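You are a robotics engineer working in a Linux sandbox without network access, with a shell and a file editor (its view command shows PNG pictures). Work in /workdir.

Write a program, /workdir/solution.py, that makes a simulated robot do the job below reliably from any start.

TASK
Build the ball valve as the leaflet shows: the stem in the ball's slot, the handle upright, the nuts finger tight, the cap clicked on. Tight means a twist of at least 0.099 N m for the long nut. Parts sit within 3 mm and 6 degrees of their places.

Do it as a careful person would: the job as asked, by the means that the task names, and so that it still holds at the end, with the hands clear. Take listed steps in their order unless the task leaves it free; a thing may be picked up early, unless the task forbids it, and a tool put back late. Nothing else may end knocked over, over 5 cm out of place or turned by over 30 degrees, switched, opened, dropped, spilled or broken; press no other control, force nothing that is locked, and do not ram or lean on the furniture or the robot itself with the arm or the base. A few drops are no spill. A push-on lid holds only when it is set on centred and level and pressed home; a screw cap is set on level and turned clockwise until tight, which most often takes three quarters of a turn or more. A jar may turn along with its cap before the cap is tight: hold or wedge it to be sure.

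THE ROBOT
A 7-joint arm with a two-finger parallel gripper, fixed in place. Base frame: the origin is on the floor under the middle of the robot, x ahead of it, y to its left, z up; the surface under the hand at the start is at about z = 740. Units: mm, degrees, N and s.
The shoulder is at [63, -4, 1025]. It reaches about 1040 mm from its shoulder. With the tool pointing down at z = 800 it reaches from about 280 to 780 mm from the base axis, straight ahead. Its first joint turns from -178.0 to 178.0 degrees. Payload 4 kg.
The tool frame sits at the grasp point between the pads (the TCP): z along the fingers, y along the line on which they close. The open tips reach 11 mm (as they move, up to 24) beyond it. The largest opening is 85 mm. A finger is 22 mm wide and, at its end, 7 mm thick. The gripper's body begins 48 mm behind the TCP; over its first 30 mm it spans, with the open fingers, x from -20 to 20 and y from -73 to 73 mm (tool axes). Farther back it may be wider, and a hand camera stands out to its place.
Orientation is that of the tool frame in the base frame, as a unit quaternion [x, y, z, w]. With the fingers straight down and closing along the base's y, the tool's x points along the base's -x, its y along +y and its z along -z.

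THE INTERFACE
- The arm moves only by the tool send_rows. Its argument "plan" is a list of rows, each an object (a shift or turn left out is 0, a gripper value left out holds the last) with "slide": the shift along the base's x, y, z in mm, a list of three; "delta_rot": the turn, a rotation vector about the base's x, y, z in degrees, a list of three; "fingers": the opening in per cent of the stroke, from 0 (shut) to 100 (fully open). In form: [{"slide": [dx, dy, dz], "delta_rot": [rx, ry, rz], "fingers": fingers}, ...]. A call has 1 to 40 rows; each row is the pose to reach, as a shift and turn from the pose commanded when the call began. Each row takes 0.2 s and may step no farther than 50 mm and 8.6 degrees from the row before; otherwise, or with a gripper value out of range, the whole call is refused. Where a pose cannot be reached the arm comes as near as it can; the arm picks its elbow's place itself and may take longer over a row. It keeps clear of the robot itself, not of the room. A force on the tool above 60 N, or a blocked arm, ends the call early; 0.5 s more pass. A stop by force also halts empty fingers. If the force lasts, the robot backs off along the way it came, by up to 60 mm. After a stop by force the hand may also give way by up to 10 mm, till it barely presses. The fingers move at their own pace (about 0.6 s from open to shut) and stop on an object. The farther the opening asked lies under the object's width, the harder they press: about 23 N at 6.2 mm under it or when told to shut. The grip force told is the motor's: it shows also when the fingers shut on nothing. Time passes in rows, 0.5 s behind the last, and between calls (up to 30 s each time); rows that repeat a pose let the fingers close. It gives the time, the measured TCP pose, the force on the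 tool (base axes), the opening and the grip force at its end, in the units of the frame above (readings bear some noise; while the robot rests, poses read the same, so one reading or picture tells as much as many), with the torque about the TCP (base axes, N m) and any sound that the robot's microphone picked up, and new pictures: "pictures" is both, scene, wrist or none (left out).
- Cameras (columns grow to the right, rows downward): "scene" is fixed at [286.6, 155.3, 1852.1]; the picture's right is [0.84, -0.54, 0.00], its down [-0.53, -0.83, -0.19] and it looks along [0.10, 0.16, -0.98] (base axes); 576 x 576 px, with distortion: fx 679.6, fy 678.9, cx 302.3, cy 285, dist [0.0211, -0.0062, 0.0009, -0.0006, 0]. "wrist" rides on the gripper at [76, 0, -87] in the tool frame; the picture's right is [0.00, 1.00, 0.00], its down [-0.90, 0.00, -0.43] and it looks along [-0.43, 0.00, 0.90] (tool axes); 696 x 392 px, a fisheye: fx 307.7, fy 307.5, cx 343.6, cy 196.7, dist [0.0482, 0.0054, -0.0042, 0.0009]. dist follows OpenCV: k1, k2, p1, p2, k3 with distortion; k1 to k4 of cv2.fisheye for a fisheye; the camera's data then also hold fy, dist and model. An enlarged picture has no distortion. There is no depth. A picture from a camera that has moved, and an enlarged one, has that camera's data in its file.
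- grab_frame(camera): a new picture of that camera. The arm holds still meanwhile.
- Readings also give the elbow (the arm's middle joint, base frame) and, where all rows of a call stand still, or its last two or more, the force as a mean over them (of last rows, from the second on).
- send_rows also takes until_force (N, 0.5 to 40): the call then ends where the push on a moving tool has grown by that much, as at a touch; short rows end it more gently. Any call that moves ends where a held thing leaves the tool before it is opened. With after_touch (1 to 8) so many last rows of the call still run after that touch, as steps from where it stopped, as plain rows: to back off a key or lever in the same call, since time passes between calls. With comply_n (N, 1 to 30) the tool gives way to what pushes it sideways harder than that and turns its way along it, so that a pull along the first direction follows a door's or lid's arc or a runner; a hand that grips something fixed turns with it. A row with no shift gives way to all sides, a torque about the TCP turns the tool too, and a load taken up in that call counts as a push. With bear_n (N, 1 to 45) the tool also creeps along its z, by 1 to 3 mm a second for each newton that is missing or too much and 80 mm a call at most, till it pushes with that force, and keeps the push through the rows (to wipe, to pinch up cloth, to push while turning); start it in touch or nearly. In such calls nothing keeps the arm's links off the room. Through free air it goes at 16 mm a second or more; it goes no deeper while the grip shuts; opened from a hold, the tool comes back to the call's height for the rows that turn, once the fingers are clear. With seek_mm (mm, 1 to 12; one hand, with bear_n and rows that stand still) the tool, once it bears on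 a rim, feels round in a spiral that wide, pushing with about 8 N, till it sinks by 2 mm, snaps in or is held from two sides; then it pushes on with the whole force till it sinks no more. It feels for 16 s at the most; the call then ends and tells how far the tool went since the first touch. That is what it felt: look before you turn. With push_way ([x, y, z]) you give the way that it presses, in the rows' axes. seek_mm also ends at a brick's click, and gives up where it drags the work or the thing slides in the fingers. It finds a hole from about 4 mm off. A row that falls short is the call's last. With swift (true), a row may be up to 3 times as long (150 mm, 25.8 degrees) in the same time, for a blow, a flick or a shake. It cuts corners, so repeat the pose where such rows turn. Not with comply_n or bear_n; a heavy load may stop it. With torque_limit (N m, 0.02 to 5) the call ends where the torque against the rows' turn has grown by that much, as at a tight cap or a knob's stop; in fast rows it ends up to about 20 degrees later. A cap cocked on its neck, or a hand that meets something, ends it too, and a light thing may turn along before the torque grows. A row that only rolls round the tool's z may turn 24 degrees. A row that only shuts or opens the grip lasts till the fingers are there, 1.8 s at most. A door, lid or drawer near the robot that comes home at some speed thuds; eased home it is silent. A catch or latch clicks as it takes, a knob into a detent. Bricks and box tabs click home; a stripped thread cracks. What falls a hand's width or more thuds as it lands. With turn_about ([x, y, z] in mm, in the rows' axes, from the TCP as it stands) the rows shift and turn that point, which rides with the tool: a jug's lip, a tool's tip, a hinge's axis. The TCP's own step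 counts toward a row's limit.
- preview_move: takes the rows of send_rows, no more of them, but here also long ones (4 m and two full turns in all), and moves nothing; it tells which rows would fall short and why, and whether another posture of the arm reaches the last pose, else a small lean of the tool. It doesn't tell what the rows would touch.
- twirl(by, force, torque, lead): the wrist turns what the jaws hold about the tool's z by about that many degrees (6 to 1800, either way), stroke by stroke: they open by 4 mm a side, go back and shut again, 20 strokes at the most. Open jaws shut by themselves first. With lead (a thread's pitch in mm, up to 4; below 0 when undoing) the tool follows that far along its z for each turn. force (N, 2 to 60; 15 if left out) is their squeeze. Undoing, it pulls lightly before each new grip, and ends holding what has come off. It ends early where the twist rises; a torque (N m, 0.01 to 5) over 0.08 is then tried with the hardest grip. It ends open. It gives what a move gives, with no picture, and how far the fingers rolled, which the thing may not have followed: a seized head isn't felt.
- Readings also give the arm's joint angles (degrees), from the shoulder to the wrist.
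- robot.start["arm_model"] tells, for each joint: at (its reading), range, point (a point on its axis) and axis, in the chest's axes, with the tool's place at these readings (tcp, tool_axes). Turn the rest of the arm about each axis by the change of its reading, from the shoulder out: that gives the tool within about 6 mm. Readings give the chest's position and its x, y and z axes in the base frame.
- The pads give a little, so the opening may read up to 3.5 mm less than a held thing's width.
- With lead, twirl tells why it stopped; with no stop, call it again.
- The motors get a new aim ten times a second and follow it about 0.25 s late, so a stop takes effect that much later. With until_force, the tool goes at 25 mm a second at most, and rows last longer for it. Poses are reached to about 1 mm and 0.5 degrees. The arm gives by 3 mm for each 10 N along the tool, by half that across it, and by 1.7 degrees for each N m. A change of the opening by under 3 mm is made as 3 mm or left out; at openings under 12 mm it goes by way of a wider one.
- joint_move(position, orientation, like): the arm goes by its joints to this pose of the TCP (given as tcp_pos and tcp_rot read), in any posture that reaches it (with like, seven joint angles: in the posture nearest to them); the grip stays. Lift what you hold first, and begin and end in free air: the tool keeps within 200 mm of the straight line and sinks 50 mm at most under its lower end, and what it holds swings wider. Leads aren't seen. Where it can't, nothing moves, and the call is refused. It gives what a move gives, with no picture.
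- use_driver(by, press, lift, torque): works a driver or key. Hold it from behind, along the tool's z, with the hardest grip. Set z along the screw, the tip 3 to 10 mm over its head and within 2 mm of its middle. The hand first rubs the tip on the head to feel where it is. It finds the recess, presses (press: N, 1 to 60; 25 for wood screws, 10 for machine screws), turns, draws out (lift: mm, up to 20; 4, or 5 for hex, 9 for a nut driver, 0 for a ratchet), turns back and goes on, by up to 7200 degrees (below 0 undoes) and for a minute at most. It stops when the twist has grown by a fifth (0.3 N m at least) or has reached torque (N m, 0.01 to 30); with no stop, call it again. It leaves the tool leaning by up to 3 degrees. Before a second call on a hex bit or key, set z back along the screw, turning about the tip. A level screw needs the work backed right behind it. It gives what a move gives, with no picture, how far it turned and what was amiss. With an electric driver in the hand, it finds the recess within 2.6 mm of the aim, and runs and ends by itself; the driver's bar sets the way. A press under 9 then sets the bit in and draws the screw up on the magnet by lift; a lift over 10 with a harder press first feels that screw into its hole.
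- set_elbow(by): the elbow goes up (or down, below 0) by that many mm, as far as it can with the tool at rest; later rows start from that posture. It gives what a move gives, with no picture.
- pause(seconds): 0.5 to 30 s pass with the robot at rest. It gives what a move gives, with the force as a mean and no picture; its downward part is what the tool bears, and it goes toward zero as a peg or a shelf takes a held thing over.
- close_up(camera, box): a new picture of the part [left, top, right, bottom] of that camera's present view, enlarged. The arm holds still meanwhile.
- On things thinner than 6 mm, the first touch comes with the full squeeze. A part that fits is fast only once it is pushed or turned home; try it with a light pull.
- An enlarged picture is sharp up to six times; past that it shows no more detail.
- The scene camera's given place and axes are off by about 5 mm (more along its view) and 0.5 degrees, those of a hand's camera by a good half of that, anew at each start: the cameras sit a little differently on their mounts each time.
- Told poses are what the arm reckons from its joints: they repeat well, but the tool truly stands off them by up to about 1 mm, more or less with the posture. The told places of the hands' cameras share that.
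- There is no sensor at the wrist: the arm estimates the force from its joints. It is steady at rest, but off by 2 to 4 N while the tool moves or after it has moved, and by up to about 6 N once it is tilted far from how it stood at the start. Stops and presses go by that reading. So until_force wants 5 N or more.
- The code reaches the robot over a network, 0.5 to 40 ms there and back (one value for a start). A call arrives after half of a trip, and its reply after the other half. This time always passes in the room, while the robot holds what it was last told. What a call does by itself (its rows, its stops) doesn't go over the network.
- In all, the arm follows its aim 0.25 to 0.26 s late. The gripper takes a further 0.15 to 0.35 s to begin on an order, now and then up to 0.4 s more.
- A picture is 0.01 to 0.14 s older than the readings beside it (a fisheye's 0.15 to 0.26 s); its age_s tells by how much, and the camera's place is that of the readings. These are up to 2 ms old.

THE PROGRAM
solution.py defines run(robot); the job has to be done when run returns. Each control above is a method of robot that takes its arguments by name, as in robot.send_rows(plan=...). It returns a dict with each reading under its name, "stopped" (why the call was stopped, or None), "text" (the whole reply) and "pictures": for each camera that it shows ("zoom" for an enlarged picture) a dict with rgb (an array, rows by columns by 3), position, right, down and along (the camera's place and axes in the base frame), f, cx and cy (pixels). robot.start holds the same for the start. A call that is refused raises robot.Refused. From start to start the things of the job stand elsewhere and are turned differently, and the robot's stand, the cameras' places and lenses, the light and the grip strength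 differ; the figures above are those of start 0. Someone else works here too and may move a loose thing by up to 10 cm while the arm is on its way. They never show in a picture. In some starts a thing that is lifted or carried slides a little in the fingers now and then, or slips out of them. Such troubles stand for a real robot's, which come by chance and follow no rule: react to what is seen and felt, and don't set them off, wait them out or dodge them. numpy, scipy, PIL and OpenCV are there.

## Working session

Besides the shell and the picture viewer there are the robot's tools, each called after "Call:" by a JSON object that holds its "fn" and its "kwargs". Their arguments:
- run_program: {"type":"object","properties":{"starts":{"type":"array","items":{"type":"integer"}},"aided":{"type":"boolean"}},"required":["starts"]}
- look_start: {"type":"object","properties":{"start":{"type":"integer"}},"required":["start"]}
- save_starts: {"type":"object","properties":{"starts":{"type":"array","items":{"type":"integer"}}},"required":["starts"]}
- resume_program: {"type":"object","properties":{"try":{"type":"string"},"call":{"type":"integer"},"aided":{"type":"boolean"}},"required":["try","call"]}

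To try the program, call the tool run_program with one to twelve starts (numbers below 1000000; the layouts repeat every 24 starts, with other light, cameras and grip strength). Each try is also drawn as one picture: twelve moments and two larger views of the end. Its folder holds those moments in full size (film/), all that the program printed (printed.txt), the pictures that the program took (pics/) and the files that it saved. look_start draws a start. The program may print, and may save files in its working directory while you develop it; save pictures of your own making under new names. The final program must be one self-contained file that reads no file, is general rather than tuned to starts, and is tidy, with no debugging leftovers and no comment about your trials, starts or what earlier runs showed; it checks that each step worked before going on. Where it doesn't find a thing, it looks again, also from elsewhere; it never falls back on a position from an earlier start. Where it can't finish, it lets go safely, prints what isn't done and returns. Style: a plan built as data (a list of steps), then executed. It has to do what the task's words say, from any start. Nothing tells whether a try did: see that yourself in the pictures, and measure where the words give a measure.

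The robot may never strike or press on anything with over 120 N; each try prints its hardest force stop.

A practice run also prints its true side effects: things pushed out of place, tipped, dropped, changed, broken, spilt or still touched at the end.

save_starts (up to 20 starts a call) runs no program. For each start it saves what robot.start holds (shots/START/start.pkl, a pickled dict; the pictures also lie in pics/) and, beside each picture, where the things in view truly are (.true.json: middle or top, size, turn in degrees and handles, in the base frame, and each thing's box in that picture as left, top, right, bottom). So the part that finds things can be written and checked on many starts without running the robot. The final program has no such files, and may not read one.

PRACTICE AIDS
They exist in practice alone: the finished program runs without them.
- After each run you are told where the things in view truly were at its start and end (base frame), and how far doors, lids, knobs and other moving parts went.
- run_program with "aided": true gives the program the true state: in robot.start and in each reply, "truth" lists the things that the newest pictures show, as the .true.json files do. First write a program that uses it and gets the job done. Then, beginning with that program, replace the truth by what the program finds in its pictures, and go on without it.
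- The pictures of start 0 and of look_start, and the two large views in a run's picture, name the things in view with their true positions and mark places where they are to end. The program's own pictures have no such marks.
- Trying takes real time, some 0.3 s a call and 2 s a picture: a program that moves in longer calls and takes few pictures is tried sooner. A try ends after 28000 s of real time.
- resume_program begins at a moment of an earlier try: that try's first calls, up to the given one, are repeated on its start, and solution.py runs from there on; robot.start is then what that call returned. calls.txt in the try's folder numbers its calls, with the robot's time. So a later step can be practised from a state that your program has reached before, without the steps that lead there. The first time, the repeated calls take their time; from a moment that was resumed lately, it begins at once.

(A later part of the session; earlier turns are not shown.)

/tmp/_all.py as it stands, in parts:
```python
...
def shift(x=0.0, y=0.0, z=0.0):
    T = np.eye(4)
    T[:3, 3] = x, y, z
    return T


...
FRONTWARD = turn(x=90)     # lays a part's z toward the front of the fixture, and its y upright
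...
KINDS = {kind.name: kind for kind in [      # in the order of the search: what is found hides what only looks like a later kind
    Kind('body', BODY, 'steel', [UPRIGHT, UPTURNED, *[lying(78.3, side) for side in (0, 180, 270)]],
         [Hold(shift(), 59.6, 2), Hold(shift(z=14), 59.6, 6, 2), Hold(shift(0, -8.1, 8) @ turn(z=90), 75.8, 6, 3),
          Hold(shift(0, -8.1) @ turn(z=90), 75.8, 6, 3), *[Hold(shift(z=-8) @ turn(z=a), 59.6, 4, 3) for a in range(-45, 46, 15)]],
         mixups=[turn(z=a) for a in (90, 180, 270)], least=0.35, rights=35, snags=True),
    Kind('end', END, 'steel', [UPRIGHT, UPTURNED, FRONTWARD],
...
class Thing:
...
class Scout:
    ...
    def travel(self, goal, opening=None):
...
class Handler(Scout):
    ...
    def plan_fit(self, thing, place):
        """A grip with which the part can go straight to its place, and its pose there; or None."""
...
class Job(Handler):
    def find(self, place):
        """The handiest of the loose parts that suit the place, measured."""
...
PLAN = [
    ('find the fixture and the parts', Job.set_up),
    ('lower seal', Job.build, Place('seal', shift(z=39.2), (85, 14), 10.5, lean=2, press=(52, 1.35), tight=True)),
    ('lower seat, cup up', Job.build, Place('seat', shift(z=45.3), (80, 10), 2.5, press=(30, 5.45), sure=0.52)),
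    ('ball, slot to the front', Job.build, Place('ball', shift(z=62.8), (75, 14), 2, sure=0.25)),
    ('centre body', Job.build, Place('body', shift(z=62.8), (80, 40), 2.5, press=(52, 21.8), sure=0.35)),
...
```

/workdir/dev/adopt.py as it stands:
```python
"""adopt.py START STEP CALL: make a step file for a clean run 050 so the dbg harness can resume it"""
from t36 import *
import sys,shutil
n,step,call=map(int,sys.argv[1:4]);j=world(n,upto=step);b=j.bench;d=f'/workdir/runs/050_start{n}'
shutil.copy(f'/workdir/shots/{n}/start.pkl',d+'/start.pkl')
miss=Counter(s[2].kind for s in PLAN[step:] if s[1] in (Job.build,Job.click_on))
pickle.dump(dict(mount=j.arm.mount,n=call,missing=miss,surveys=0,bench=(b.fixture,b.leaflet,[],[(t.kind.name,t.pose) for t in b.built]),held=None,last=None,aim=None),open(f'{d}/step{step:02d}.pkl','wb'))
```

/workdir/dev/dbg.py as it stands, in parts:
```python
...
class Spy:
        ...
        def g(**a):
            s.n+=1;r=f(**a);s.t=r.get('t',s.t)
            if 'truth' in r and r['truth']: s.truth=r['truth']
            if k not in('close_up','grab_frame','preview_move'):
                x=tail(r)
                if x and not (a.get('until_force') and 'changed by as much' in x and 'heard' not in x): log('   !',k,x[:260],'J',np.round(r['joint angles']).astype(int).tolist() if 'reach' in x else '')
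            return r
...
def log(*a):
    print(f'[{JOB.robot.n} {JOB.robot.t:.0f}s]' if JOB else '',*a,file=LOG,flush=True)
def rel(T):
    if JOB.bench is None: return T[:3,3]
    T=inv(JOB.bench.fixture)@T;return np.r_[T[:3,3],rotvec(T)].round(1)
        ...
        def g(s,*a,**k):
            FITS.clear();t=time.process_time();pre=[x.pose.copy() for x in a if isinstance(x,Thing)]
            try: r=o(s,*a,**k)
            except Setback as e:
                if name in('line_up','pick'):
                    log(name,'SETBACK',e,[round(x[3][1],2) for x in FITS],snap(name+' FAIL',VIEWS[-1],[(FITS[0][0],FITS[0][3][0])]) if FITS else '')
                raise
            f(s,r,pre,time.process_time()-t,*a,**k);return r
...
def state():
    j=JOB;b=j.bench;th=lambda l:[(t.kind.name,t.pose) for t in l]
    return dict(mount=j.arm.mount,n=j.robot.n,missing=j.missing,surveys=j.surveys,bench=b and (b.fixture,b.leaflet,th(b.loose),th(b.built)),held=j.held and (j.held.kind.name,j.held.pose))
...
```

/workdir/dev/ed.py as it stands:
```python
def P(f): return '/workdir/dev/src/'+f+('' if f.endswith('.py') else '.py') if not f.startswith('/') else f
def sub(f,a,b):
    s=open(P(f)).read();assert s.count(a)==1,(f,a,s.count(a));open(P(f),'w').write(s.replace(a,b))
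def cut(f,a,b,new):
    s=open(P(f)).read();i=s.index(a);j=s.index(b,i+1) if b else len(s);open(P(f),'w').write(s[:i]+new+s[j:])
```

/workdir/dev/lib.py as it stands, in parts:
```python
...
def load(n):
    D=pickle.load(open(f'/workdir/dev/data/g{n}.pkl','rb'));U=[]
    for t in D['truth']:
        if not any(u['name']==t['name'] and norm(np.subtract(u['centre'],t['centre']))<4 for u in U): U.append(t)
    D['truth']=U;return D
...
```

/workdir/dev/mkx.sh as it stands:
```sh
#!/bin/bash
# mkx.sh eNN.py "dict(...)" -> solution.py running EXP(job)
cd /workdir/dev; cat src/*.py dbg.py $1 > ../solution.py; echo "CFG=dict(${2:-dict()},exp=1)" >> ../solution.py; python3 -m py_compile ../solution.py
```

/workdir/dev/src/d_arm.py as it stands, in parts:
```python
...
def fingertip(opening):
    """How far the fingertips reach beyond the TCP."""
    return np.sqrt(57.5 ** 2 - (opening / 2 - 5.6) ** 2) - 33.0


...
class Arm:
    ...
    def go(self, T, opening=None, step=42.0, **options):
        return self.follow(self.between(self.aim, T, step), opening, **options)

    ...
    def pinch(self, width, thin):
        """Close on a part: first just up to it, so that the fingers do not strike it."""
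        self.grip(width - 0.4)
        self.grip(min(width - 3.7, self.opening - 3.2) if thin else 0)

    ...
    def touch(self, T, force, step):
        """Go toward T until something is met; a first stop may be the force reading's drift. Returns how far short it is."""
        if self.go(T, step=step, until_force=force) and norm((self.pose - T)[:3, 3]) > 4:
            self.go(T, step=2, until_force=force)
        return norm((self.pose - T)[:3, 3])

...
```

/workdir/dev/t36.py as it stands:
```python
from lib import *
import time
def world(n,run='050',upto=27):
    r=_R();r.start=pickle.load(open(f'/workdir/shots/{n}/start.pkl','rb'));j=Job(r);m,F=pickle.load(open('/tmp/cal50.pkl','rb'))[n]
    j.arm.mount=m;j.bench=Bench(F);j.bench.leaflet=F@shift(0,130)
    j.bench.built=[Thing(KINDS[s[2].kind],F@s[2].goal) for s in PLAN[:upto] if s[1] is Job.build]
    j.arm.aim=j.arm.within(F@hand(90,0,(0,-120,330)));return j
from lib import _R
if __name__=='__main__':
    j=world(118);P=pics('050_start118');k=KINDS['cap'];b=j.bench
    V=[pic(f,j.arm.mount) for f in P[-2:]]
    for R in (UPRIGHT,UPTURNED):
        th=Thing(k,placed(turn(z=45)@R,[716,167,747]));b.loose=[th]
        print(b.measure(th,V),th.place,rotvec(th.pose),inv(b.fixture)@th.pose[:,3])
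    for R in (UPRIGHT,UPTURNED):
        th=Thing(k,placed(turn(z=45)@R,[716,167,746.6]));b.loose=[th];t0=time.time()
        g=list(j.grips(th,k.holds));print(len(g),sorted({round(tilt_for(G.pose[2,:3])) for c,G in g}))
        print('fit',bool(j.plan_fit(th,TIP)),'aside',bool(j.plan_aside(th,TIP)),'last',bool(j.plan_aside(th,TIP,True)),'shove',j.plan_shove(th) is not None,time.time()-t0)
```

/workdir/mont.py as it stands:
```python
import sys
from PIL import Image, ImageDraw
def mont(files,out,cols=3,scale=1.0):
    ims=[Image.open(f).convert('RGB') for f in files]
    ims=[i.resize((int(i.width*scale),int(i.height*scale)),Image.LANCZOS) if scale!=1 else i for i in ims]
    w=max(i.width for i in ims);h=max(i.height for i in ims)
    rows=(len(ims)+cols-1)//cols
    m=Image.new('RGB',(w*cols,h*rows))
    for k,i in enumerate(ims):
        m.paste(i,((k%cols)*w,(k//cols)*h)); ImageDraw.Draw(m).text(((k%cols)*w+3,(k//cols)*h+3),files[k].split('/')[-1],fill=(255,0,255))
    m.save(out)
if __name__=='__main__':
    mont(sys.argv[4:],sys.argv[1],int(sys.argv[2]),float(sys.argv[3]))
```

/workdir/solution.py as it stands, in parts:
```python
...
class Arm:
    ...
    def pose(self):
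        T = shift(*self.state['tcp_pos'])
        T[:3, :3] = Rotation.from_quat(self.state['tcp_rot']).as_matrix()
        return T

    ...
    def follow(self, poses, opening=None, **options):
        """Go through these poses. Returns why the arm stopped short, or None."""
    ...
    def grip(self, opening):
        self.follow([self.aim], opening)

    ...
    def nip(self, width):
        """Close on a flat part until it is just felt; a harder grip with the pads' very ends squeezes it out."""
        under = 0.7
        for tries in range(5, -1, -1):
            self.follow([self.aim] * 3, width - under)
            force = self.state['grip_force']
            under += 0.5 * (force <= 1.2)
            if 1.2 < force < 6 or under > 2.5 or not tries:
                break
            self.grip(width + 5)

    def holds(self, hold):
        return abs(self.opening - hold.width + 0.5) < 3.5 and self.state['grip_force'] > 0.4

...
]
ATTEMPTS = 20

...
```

```bash
cd /workdir/dev; cat > /tmp/e.py <<'E'
from ed import *
cut('d_arm',"        under = 0.7\n","    def holds(","""        under, level = 0.7, self.pose[2, 3]
        for tries in (3, 2, 1, 0):
            self.follow([self.aim] * 3, width - under)
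            force, risen = self.state['grip_force'], self.pose[2, 3] > level + 1.4
            under += 0.5 * (force < 1.1)
            if 1.1 <= force < 6 or under > 2 or risen or not tries:
                break
            self.grip(width + 5)

""")
sub('h_job',"ATTEMPTS = 20","ATTEMPTS = 24")
E
PYTHONPATH=.:$PYTHONPATH python3 /tmp/e.py; cd ..; cat dev/src/*.py > solution.py; P=runs/050_start108/pics; python3 mont.py /tmp/a.png 6 0.3 $(for n in 247 251 254 258 270 273 276 287 290 293 304 307 310 321 324 334 337 340; do echo $P/${n}_zoom.png; done)
```

```text
(no output)
```

View /tmp/a.png

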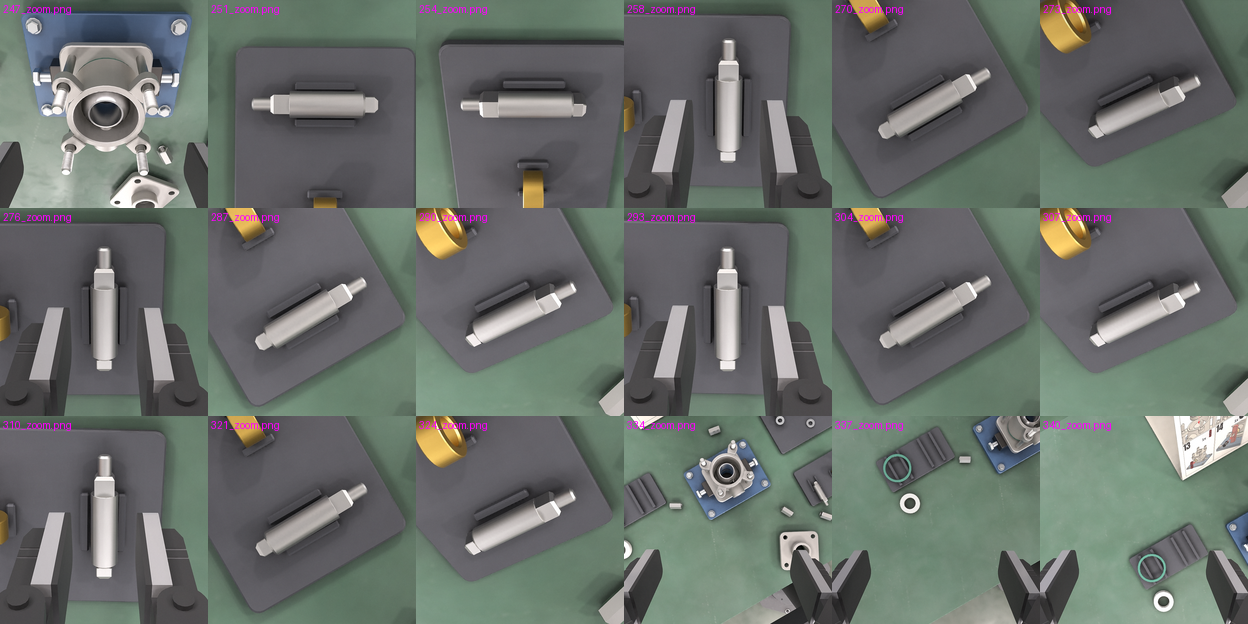

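```bash
cd /workdir/dev; grep close_up ../runs/050_start108/calls.txt | awk '$1>225 && $1<260' | tr '\n' ';'; python3 - <<'E'
import json
for n in (247,251): print(json.load(open(f'/workdir/runs/050_start108/pics/{n}_zoom.json'))['position'])
E
cat > e24.py <<'E'

def EXP(job):
    arm=job.arm;b=job.bench;F=b.fixture;kind=KINDS['stem'];place=PLAN[5][2]
    b.loose=[Thing(kind,F@shift(157,-104,12)@FRONTWARD)]
    def st(n): return f"{n} o{arm.opening} g{arm.state['grip_force']} F{arm.force[2]:.0f} t{rel(arm.pose)[2]-fingertip(arm.opening):.1f}"
    for first in (0,0,1,1,0,1):
        job.searches=0;th=job.find(place);g,Q=job.plan_fit(th,place);pose=g.pose;w=g.hold.width;tr=[]
        job.travel(pose@shift(z=-45),g.opening);arm.touch(shift(z=2)@pose,9,5);tr.append(st('near'))
        if first: arm.grip(w+5);tr.append(st('narrow'))
        arm.go(shift(z=-g.hold.dip)@pose,w+5,step=3);tr.append(st('dn'))
        arm.pinch(w,False);tr.append(st('pinch'));log('TRY',first,' | '.join(tr))
        arm.go(shift(z=1)@pose,max(g.opening,arm.opening+5));arm.go(pose@shift(z=-45))
E
c=$(grep close_up ../runs/050_start108/calls.txt | awk '$1<=240' | tail -1 | cut -d' ' -f1); echo call $c; python3 adopt.py 108 5 $c; ./mkx.sh e24.py "{'from':50,'step':5}"
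```

```text
236 396.3 s close_up;239 399.6 s close_up;242 404.4 s close_up;252 417.8 s close_up;255 421.1 s close_up;258 425.9 s close_up;[629.9, 100.7, 964.5]
[409.3, -56.7, 944.2]
call 239
```

Call:
{"fn": "resume_program", "kwargs": {"try": "050_start108", "call": 239, "aided": true}}

```text
start 108: the program ran to its end; ended at 520 s after 81 calls; force stops 0; side effects: none; picture: runs/056_start108/film.png
truly, at the start (base frame, mm): body seal middle [575.0, 276.0, 755.0], turned -90.0 degrees; body seal middle [575.0, 357.0, 755.0], turned -98.0 degrees; ball seat middle [641.0, 137.0, 746.0], turned 100.0 degrees; ball seat middle [498.0, 372.0, 745.0], turned -69.0 degrees; slotted ball middle [769.0, 315.0, 756.0], turned 8.0 degrees; centre body middle [421.0, 199.0, 763.0], turned -15.0 degrees; upper valve end middle [308.0, 43.0, 755.0], turned 62.0 degrees; stud washer middle [566.0, -58.0, 755.0], turned -100.0 degrees; stud washer middle [582.0, -124.0, 747.0], turned -89.0 degrees; stud washer middle [530.0, -115.0, 747.0], turned -91.0 degrees; stud washer middle [547.0, -175.0, 747.0], turned -83.0 degrees; valve stem middle [410.0, -57.0, 752.0], turned -90.0 degrees; gland ring middle [415.0, -109.0, 757.0], turned -90.0 degrees; wing handle middle [415.0, -161.0, 781.0], turned -90.0 degrees; long nut middle [522.0, 223.0, 746.0], turned 144.0 degrees; long nut middle [342.0, -46.0, 746.0], turned 122.0 degrees
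truly, at the end (base frame, mm): body seal middle [515.0, 100.0, 779.0], turned -123.0 degrees; body seal middle [575.0, 357.0, 755.0], turned -98.0 degrees; ball seat middle [498.0, 372.0, 745.0], turned -69.0 degrees; slotted ball middle [516.0, 100.0, 803.0], turned -90.0 degrees; centre body middle [511.0, 99.0, 804.0], turned -90.0 degrees; upper valve end middle [308.0, 43.0, 755.0], turned 62.0 degrees; stud washer middle [566.0, -58.0, 755.0], turned -100.0 degrees; stud washer middle [582.0, -124.0, 747.0], turned -89.0 degrees; stud washer middle [530.0, -115.0, 747.0], turned -91.0 degrees; stud washer middle [547.0, -175.0, 747.0], turned -83.0 degrees; valve stem middle [411.0, -58.0, 752.0], turned -90.0 degrees; gland ring middle [415.0, -109.0, 757.0], turned -90.0 degrees; wing handle middle [415.0, -161.0, 781.0], turned -90.0 degrees; long nut middle [522.0, 223.0, 746.0], turned 144.0 degrees; long nut middle [342.0, -46.0, 746.0], turned 122.0 degrees; long nut middle [620.0, 71.0, 746.0], turned 78.0 degrees
```

```bash
cd /workdir; cat dev/src/*.py > solution.py; d=$(ls -dt runs/*_start108 | head -1); echo $d; grep "TRY\|plan_fit\|measure" $d/log.txt | cut -c1-190 | head -20
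```

```text
runs/056_start108
[245 406s]  measure stem 0.77 [ 157.1 -104.9   12.    89.9    0.     0.1] fits [0.81, 0.81, 0.81, 0.79, 0.64, 0.74, 0.67, 0.79, 0.81] true-est [0.55 0.17 0.54] tilt 90 yaw 0 1cpu s001
[245 406s]  plan_fit w12 s2.5 o22 pick yaw 0 tilt -10 roll -172 -> [  0.  -45.2  62.8] yaw 0 tilt -10 roll 167 0cpu
[250 415s] TRY 0 near o22.4 g0.0 F1 t13.3 | dn o17.2 g0.1 F6 t11.0 | pinch o12.1 g21.5 F7 t11.0
[258 425s]  measure stem 0.7 [ 157.5 -104.2   12.    89.9    0.8    0.9] fits [0.75, 0.75, 0.75, 0.73, 0.61, 0.7, 0.63, 0.7, 0.74] true-est [0.17 0.5  0.54] tilt 90 yaw 1 1cpu s003
[258 425s]  plan_fit w12 s2.5 o22 pick yaw 1 tilt -10 roll -171 -> [  0.  -45.2  62.8] yaw 0 tilt -10 roll 167 0cpu
[263 434s] TRY 0 near o21.9 g0.0 F1 t13.3 | dn o20.1 g5.4 F1 t9.7 | pinch o20.1 g21.5 F3 t9.7
[271 444s]  measure stem 0.7 [ 157.4 -104.2   12.    89.9    0.8    0.8] fits [0.74, 0.74, 0.49, 0.71, 0.61, 0.69, 0.62, 0.68, 0.73] true-est [0.29 0.48 0.54] tilt 90 yaw 1 1cpu s005
[271 444s]  plan_fit w12 s2.5 o22 pick yaw 1 tilt -10 roll -171 -> [  0.  -45.2  62.8] yaw 0 tilt -10 roll 167 0cpu
[276 454s]    ! send_rows stopped in row 1: the held thing left the tool; the commanded pose is now the measured one J 
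[277 455s] TRY 1 near o21.9 g0.1 F1 t13.1 | narrow o17.2 g0.1 F1 t13.0 | dn o17.2 g0.2 F7 t11.2 | pinch o11.6 g20.9 F1 t11.2
[285 464s]  measure stem 0.78 [ 157.7 -104.    12.    89.9    0.4    0.4] fits [0.83, 0.83, 0.83, 0.8, 0.65, 0.75, 0.67, 0.81, 0.82] true-est [0.01 0.31 0.54] tilt 90 yaw 1 1cpu s007
[285 464s]  plan_fit w12 s2.5 o22 pick yaw 1 tilt -10 roll -171 -> [  0.  -45.2  62.8] yaw 0 tilt -10 roll 167 0cpu
[290 474s]    ! send_rows stopped in row 1: the held thing left the tool; the commanded pose is now the measured one J 
[291 476s] TRY 1 near o21.9 g0.1 F0 t13.0 | narrow o16.8 g0.1 F0 t13.0 | dn o17.2 g0.0 F6 t10.9 | pinch o11.6 g21.6 F1 t11.3
[299 485s]  measure stem 0.73 [ 157.8 -103.7   12.    89.9    0.1    0.2] fits [0.79, 0.79, 0.79, 0.77, 0.63, 0.73, 0.65, 0.77, 0.77] true-est [ 0.9  -0.06  0.54] tilt 90 yaw 0 1cpu s009
[299 485s]  plan_fit w12 s2.5 o22 pick yaw 0 tilt -10 roll -172 -> [  0.  -45.2  62.8] yaw 0 tilt -10 roll 167 0cpu
[304 494s] TRY 0 near o22.8 g0.1 F1 t13.3 | dn o18.0 g2.8 F4 t10.8 | pinch o17.7 g20.2 F6 t10.8
[312 504s]  measure stem 0.73 [ 157.8 -103.7   12.    89.9    0.3    0.4] fits [0.82, 0.82, 0.81, 0.8, 0.64, 0.75, 0.66, 0.8, 0.77] true-est [ 0.83 -0.03  0.54] tilt 90 yaw 0 1cpu s011
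[312 504s]  plan_fit w12 s2.5 o22 pick yaw 0 tilt -10 roll -171 -> [  0.  -45.2  62.8] yaw 0 tilt -10 roll 167 0cpu
[318 518s] TRY 1 near o22.4 g0.0 F2 t13.0 | narrow o17.2 g0.0 F2 t12.8 | dn o17.2 g0.0 F8 t11.1 | pinch o12.8 g18.3 F8 t11.0
```

```bash
cd /workdir; grep -n "hold.dip" dev/src/*.py | head; wc -l dev/src/*.py solution.py
```

```text
dev/src/g_build.py:181:        arm.go(shift(z=-hold.dip) @ pose, hold.width + 5, step=3)
   212 dev/src/a_geom.py
   150 dev/src/b_models.py
   281 dev/src/c_view.py
   247 dev/src/d_arm.py
   129 dev/src/e_world.py
   222 dev/src/f_job.py
   287 dev/src/g_build.py
   340 dev/src/h_job.py
  1868 solution.py
  3736 total
```

```bash
cd /workdir; cat dev/src/g_build.py
```

```text
# ---------------------------------------------------------------- handling the parts

# The tool pose that takes a part, the part's pose in the tool frame, the hold, and the opening to come and go with.
Grip = namedtuple('Grip', 'pose carry hold opening')
DOWNWARD, BACKWARD = -UP, np.array([0.0, 1.0, 0.0])
ROOMS = ((10, 2.5), (7, 1.5), (5, 0.6))         # how much wider than a part the fingers open, and how far they keep off all else
NUDGES = ((0, 0), (0, 0), (0.9, 0), (-0.9, 0), (0, 0.9), (0, -0.9), (1.3, 1.3), (-1.3, -1.3), (1.3, -1.3), (-1.3, 1.3))


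def key(T):
    return (T.round(1) + 0.0).tobytes()


class Handler(Scout):
    """Picks parts up, sets them aside and brings them to their places."""

    def grips(self, thing, holds, tilts=TILTS):
        """All ways to pinch the part that are within reach, each with its cost."""
        kind, misses = thing.kind, self.bench.trouble(thing.place)
        for hold, S in product(holds, kind.twins):
            U = thing.pose @ S @ hold.frame
            if abs(U[2, 0]) > 0.135 or U[2, 3] > thing.top or (kind.thin and U[2, 2] < 0):
                continue
            for side, tilt in product((90, -90), (0,) if hold.shaky else tilts):
                H = pinching(U[:3, 3], heading(U[:3, 0]) + side, tilt, hold.sink, hold.width)
                carry = inv(H) @ thing.pose @ S
                if self.arm.reaches(H) and (kind.thin or between_pads(apply(carry, kind.model.points[::3]), hold.width)):
                    tried = sum(1 if used is hold else 0.3 for T, used in misses if alike(H, T, 500, 25))
                    askew = abs(tilt) / (2 if kind.thin and hold.sink < 2 else 20) + 10 * abs(U[2, 0])
                    yield hold.cost + askew + self.arm.effort(H) + tried, Grip(H, carry, hold, None)

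    def roomy(self, T, width, room, but):
        """Whether the fingers can come to this pose, or leave it, and close on one part alone."""
        gap, margin = room
        others = (apply(inv(T) @ other.pose, other.kind.model.core[:200]) for other in self.bench.loose if other is not but)
        return (self.free(T, width + gap, margin, but) and self.free(T, width, margin, but)
                and all(self.free(T @ shift(z=-back), width + gap, margin, but) for back in (20, 45))
                and not any((abs(points - [0, 0, fingertip(width) - 19]) < [11, width / 2, 19]).all(1).any() for points in others))

    def open_to(self, thing, grip, room):
        """Whether the fingers go round the part, and have room there."""
        fingers = apply(inv(grip.carry), gripper(round(min(grip.hold.width + room[0], STROKE))).points)
        return not thing.kind.model.contains(fingers, 0.5).any() and self.roomy(grip.pose, grip.hold.width, room, thing)

    def choose(self, thing, options, placing):
        """Of options (cost, grip, how), the cheapest that has room and for which `placing` finds the part's next pose."""
        taken, put = {}, {}
        options = [(cost + 1.5 * k, room, grip, how) for cost, grip, how in options for k, room in enumerate(ROOMS)]
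        for _, room, grip, how in sorted(options, key=lambda o: o[0]):
            taking, putting = (room, key(grip.pose)), (room, key(grip.carry), how)
            if put.get(putting, True) is not None:
                if taking not in taken:
                    taken[taking] = self.open_to(thing, grip, room)
                if taken[taking]:
                    put[putting] = placing(grip, how, room)
                    if put[putting] is not None:
                        return grip._replace(opening=grip.hold.width + room[0]), put[putting]
        return None

    def plan_fit(self, thing, place):
        """A grip with which the part can go straight to its place, and its pose there; or None."""
        kind, goal, way = thing.kind, self.bench.fixture @ place.goal, self.bench.fixture[:3, :3] @ place.way
        holds = [hold if place.sink is None else hold._replace(sink=place.sink) for hold in kind.holds if not (hold.shaky or hold.slant)]

        def leaning(Q, grip):
            """How far the hand leans there; at the front of the valve its camera has to look at it."""
            T = Q @ inv(grip.carry)
            return 180 if T[:3, 0] @ way > 0.3 > abs(way[2]) else angle_between(T[:3, 2], -UP)

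        def placing(grip, _, room):
            goals = [goal @ S for S in kind.twins[:kind.fold] if leaning(goal @ S, grip) < leaning(goal, grip) + 3]
            for Q in sorted(goals, key=lambda Q: self.arm.effort(Q @ inv(grip.carry))):
                poses = [shift(*-way * back) @ Q @ inv(grip.carry) for back in np.linspace(place.short, place.stops[0], 4)]
                if all(self.free(T, grip.hold.width + gap, room[1], thing) for gap in (room[0], 0) for T in poses):
                    return Q
            return None

        return self.choose(thing, [(cost + leaning(goal, grip) / 15, grip, None) for cost, grip in self.grips(thing, holds)
                                   if leaning(goal, grip) < place.lean], placing)

    def plan_aside(self, thing, place, last=False):
        """A grip, and a pose to put the part down in from which it can go on to its place; or None. The `last` such move
        has to turn it the right side up. A washer goes on a rib, where the fingers can reach under it."""
        kind, here, options, prospects = thing.kind, thing.pose, [], {}
        spots = self.bench.perches(thing) if kind.model is WASHER else self.bench.free_spots(thing.place, self.arm.shoulder)
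        tops = [(place.askew(rest) // 12, S[:3, :3] @ rest[2, :3])
                for rest in kind.rests for S in kind.twins[::max(kind.fold // 2, 1)]] + [(16, None)] * (not kind.thin)
        for (cost, grip), (loss, top) in product(self.grips(thing, kind.holds), tops):
            up = grip.pose[2, :3] if top is None else grip.carry[:3, :3] @ top
            for tilt in {np.clip(tilt_for(up), -most, most) for most in (20, 30, 40, 50, 55)}:
                off = angle_between(hand(0, tilt)[:3, :3] @ up, UP)
                if (not last and off < 4) if loss else off < kind.rights:
                    options.append((cost + loss + abs(tilt) / 30 + (tilt > 30) + off / 8, grip, tilt))

        def leads_on(Q):
            there = key(kind.nearest(Q, here))
            if there not in prospects and len(prospects) < 24:
                thing.pose = Q
                prospects[there] = self.plan_fit(thing, place) or (place.askew(Q) > 45 and self.plan_aside(thing, place, True))
                thing.pose = here
            return prospects.get(there, True)

        def placing(grip, tilt, room):
            falls = (0, 5, 10) if kind.model is SEAL else (0,)
            return next((Q for fall in falls for Q in self.spare_poses(thing, grip, tilt, room, spots, fall)
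                         if last or fall or 2 < place.askew(Q) < kind.rights or leads_on(Q)), None)

        return self.choose(thing, options, placing)

    def spare_poses(self, thing, grip, tilt, room, spots, fall=0.0):
        """Poses `fall` mm over the spots in which the tilted hand can leave the part."""
        model = thing.kind.model
        for spot in spots:
            poses = [hand(yaw, tilt) @ grip.carry for yaw in range(0, 360, 30)]
            poses = [placed(Q, spot - UP * (apply(Q, model.points)[:, 2].min() - Q[2, 3] - fall)) for Q in poses]
            for Q in sorted(poses, key=lambda Q: self.arm.effort(Q @ inv(grip.carry)))[:7]:
                if self.roomy(Q @ inv(grip.carry), grip.hold.width, room, thing) and self.bench.clear(model, Q, 5, thing):
                    yield Q

    def plan_shove(self, thing):
        """Where the shut fingers start, behind the part or on top of it, how far they have to go to meet it, and how far they
        then take it along: to where it can be gripped, or else anywhere, as it may turn on the way; or None."""
        kind, bench, here, tries = thing.kind, self.bench, thing.pose, len(self.bench.trouble(thing.place))
        ground, top, anyhow = bench.ground(thing.place), np.r_[thing.place[:2], thing.top], None

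        def strokes(way, far):
            starts = [(ground - way * (kind.model.radius + 14), 12)] + [(top, 0)] * (kind.model is not BALL)
            for (point, slack), tilt, yaw, aside in product(starts[::-1 if tries % 2 else 1], TILTS[:9], range(0, 360, 45), (0, 6, -6)):
                T = pinching(point + UP * 5 + cross(UP, way) * aside, heading(way) + yaw, tilt, 4, 0)
                course = [shift(*way * (far + slack) * share) @ T for share in (0, 1, 0.33, 0.66)]
                if all(self.free(U, 0, 1, thing) for U in [*course, *[U @ shift(z=-40) for U in course[:2]]]):
                    yield T, way * slack, way * far

        for far, bearing in product((12, 25, 60, 120), np.roll(range(0, 360, 30), 5 * tries)):
            way = apply(turn(z=heading(bench.fixture[:3, 0]) + bearing), [1, 0, 0])
            ends = [shift(*way * far * share) @ here for share in (0.3, 0.6, 1)]
            outward = way @ bench.fixture[:3, 1] < 0.1 and (inv(bench.fixture) @ ends[-1])[1, 3] < -200
            if outward or not all(bench.clear(kind.model, shift(z=1) @ T, 0.3, thing) and bench.vacant(kind, T, thing) for T in ends):
                continue
            thing.pose = shift(z=min(bench.ground(ends[-1][:3, 3])[2] - ground[2], 0)) @ ends[-1]
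            grips = [grip for cost, grip in self.grips(thing, kind.holds, (0, 30, -30) if kind.thin else TILTS) if cost < 8]
            gained = any(self.open_to(thing, grip, ROOMS[1]) for grip in grips[::1 + len(grips) // 150])
            thing.pose = here
            plan = next(strokes(way, far), None) if gained or (far > 20 and not anyhow) else None
            if plan and gained:
                return plan
            anyhow = anyhow or plan
        return anyhow

    def shove(self, thing):
        plan, arm = self.plan_shove(thing), self.arm
        self.bench.misses.append((shift(*thing.place), None))
        if plan:
            T, slack, stroke = plan
            self.handled.add(thing.kind)
            self.travel(T @ shift(z=-40), 0)
            if arm.touch(T, 8, 5) < 3:
                arm.go(shift(z=-2.5 * thing.kind.thin if slack.any() else -4.5) @ T)
                arm.move(slack + stroke, step=4, until_force=15)
                thing.pose = shift(*(arm.pose - T)[:2, 3] - slack[:2]) @ thing.pose
                arm.move(UP * 4 - slack / 4)
            arm.go(arm.aim @ shift(z=-40), step=15)

    def pick(self, thing, grip, away=UP * 25):
        """Take the part, after a last look from just over it."""
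        arm, bench, kind, hold, screens = self.arm, self.bench, thing.kind, grip.hold, self.bench.screens(thing)
        self.travel(grip.pose @ shift(z=-45), grip.opening)
        view = arm.look(thing.place, kind.model.radius + 14)
        T, agree = fit(kind.model, thing.pose, [view], (2, 2, 0.005, 0.005, 0.005, 0.05), (3, 1.6, 0.9, 0.5), screens)
        bench.misses.append((placed(grip.pose, thing.place), hold))
        if (agree < 0.6 and merit(kind, T, [view], agree, screens) < 0.6 * kind.least) or not alike(T, thing.pose, 4, 8):
            raise Setback(f'the {kind.name} has been moved')
        pose, thing.pose = T @ inv(thing.pose) @ grip.pose, T
        self.handled.add(kind)
        arm.go(pose @ shift(z=-45))
        if arm.touch(shift(z=2) @ pose, 9, 5) > 2:
            arm.go(pose @ shift(z=-45))
            raise Setback(f'the fingers met something beside the {kind.name}')
        arm.go(shift(z=-hold.dip) @ pose, hold.width + 5, step=3)
        arm.nip(hold.width) if hold.shaky else arm.pinch(hold.width, kind.thin)
        carry = inv(arm.pose) @ pose @ grip.carry
        carry[1, 3] = grip.carry[1, 3]
        if arm.holds(hold):
            arm.go(shift(*unit(away) * 4) @ pose, step=4)
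        if not arm.holds(hold):
            arm.go(shift(z=1) @ pose, max(grip.opening, arm.opening + 5))
            arm.go(pose @ shift(z=-45))
            raise Setback(f'the fingers did not get hold of the {kind.name}')
        bench.misses.pop()
        bench.loose.remove(thing)
        self.held, self.grip = Thing(kind, carry), grip
        arm.go(shift(*away) @ pose, step=13)
        self.check_hold()

    def take(self, thing, grip, pose):
        """Pick a part up that is to go to this pose, and return the pose. A seal that hangs on a lug of the body comes off
        over the stud and outward; a hexagon held by its corners may roll onto its flats."""
        out = thing.place - self.bench.deck
        if thing.kind.model is SEAL and norm(out[:2]) < 60 and -35 < out[2] < -8 and thing.place[2] > TABLE + 50:
            self.pick(thing, grip, UP * (TABLE + 123 - thing.top))
            self.arm.move(unit(out * [1, 1, 0]) * 45, step=5, until_force=12)
        else:
            self.pick(thing, grip)
        rolled = turn(z=30 if thing.kind.fold == 6 and self.arm.opening < grip.hold.width - 1.5 else 0)
        self.held.pose, self.grip = self.held.pose @ rolled, grip._replace(carry=grip.carry @ rolled)
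        return pose @ rolled

    def let_go(self):
        """Open, and draw the fingers back. Returns the part, where it was let go."""
        arm, thing = self.arm, Thing(self.held.kind, self.arm.pose @ self.held.pose)
        self.held = None
        arm.grip(self.grip.opening)
        if self.grip.hold.slant > 50:       # tip the standing ring over
            arm.go(arm.aim @ shift(y=28), step=6)
            thing.pose = shift(*arm.aim[:3, 1] * 29 - UP * 28) @ placed(UPRIGHT, thing.place)
        arm.go(arm.aim @ shift(z=-max(45, thing.kind.model.radius + 25)), step=15)
        return thing

    def put_down(self, pose):
        tool = pose @ inv(self.held.pose)
        self.travel(shift(z=25) @ tool)
        if self.arm.touch(shift(z=-1.5) @ tool, 6, 3) > 7 and self.balked is not self.held:
            self.balked = self.held
            self.bench.misses.append((shift(*self.bench.ground(pose[:3, 3])), None))
            raise Setback(f'something lies where the {self.held.kind.name} was to be put down')
        self.bench.loose.append(self.let_go())

    def line_up(self, place, goal):
        """From one picture of both, correct where the held part is and where it is to go. Returns the latter."""
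        arm, bench, kind = self.arm, self.bench, self.held.kind
        T = arm.pose @ self.held.pose
        view = arm.look(T[:3, 3], max(kind.model.radius + 16, 50))
        firm, slid = (fit(kind.model, T, [view], spread, reaches, bench.screens(), arm.pose) for spread, reaches in (
            ((1, 0.3, 0.02, 0.05, 0.05, 0.05), (2, 1, 0.5)), ((4, 1, 4, 1, 8, 1), (7, 4, 2, 1, 0.5))))
        T, agree = slid if slid[1] > firm[1] + 0.1 else firm
        if agree < 0.5 * kind.least:
            raise Setback(f'the {kind.name} does not sit in the fingers as it should')
        self.held.pose = inv(arm.pose) @ T
        onto = next((thing for thing in bench.built if thing.kind.name == place.onto), Thing(BASE, bench.fixture))
        screens = [shape for shape in bench.screens() if shape[0] is not onto.kind.model] + [(kind.model, T)]
        seen, agree = fit(onto.kind.model, onto.pose, [view], (1, 1, 0.02, 0.005, 0.005, 0.2), (1.6, 0.9, 0.5), screens)
        return seen @ inv(onto.pose) @ goal if agree > 0.2 and alike(seen, onto.pose, 2.5, 3) else goal

    def insert(self, place, goal):
        """Bring the held part to its place, and keep hold of it."""
        arm, axes = self.arm, self.bench.fixture[:3, :3]
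        way = axes @ place.way
        sideways = np.array([axes[:, 0], cross(way, axes[:, 0])])

        def at(pose, back):
            return shift(*-way * back) @ pose @ inv(self.held.pose)

        def left(pose):
            return (pose - arm.pose @ self.held.pose)[:3, 3] @ way

        def sight():
            seen = self.line_up(place, goal)
            T = at(seen, place.short)
            if not alike(self.held.pose, self.grip.carry, 3, 4) and (
                    angle_between(T[:3, 2], -UP) > place.lean + 4 or not self.free(T, self.grip.hold.width, -0.5)):
                raise Setback(f'the {self.held.kind.name} has slid in the fingers')
            return seen

        self.travel(at(goal, place.stops[0]))
        entry = arm.aim
        try:
            for before, stop in zip(place.stops, place.stops[1:]):
                seen = sight()
                arm.go(at(seen, before))
                arm.touch(at(seen, stop), 8, 5)
                self.check_hold()
            for nudge in NUDGES:
                seen = shift(*nudge @ sideways) @ sight()
                arm.go(at(seen, place.stops[-1]), step=5)
                depths = np.arange(-place.past, place.short, 0.25)
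                back = next((back for back in depths if self.free(at(seen, back), self.grip.hold.width, 0)), place.short - 1)
                arm.go(at(seen, back), step=2, until_force=8 if place.way is DOWNWARD else 13)
                self.check_hold()
                if left(seen) < place.short:
                    return
                arm.go(at(seen, place.stops[-1]), step=5)
            raise Setback(f'the {self.held.kind.name} does not go in')
        except Setback:
            arm.move(way * min((entry - arm.aim)[:3, 3] @ way, 0), step=8)
            raise
```

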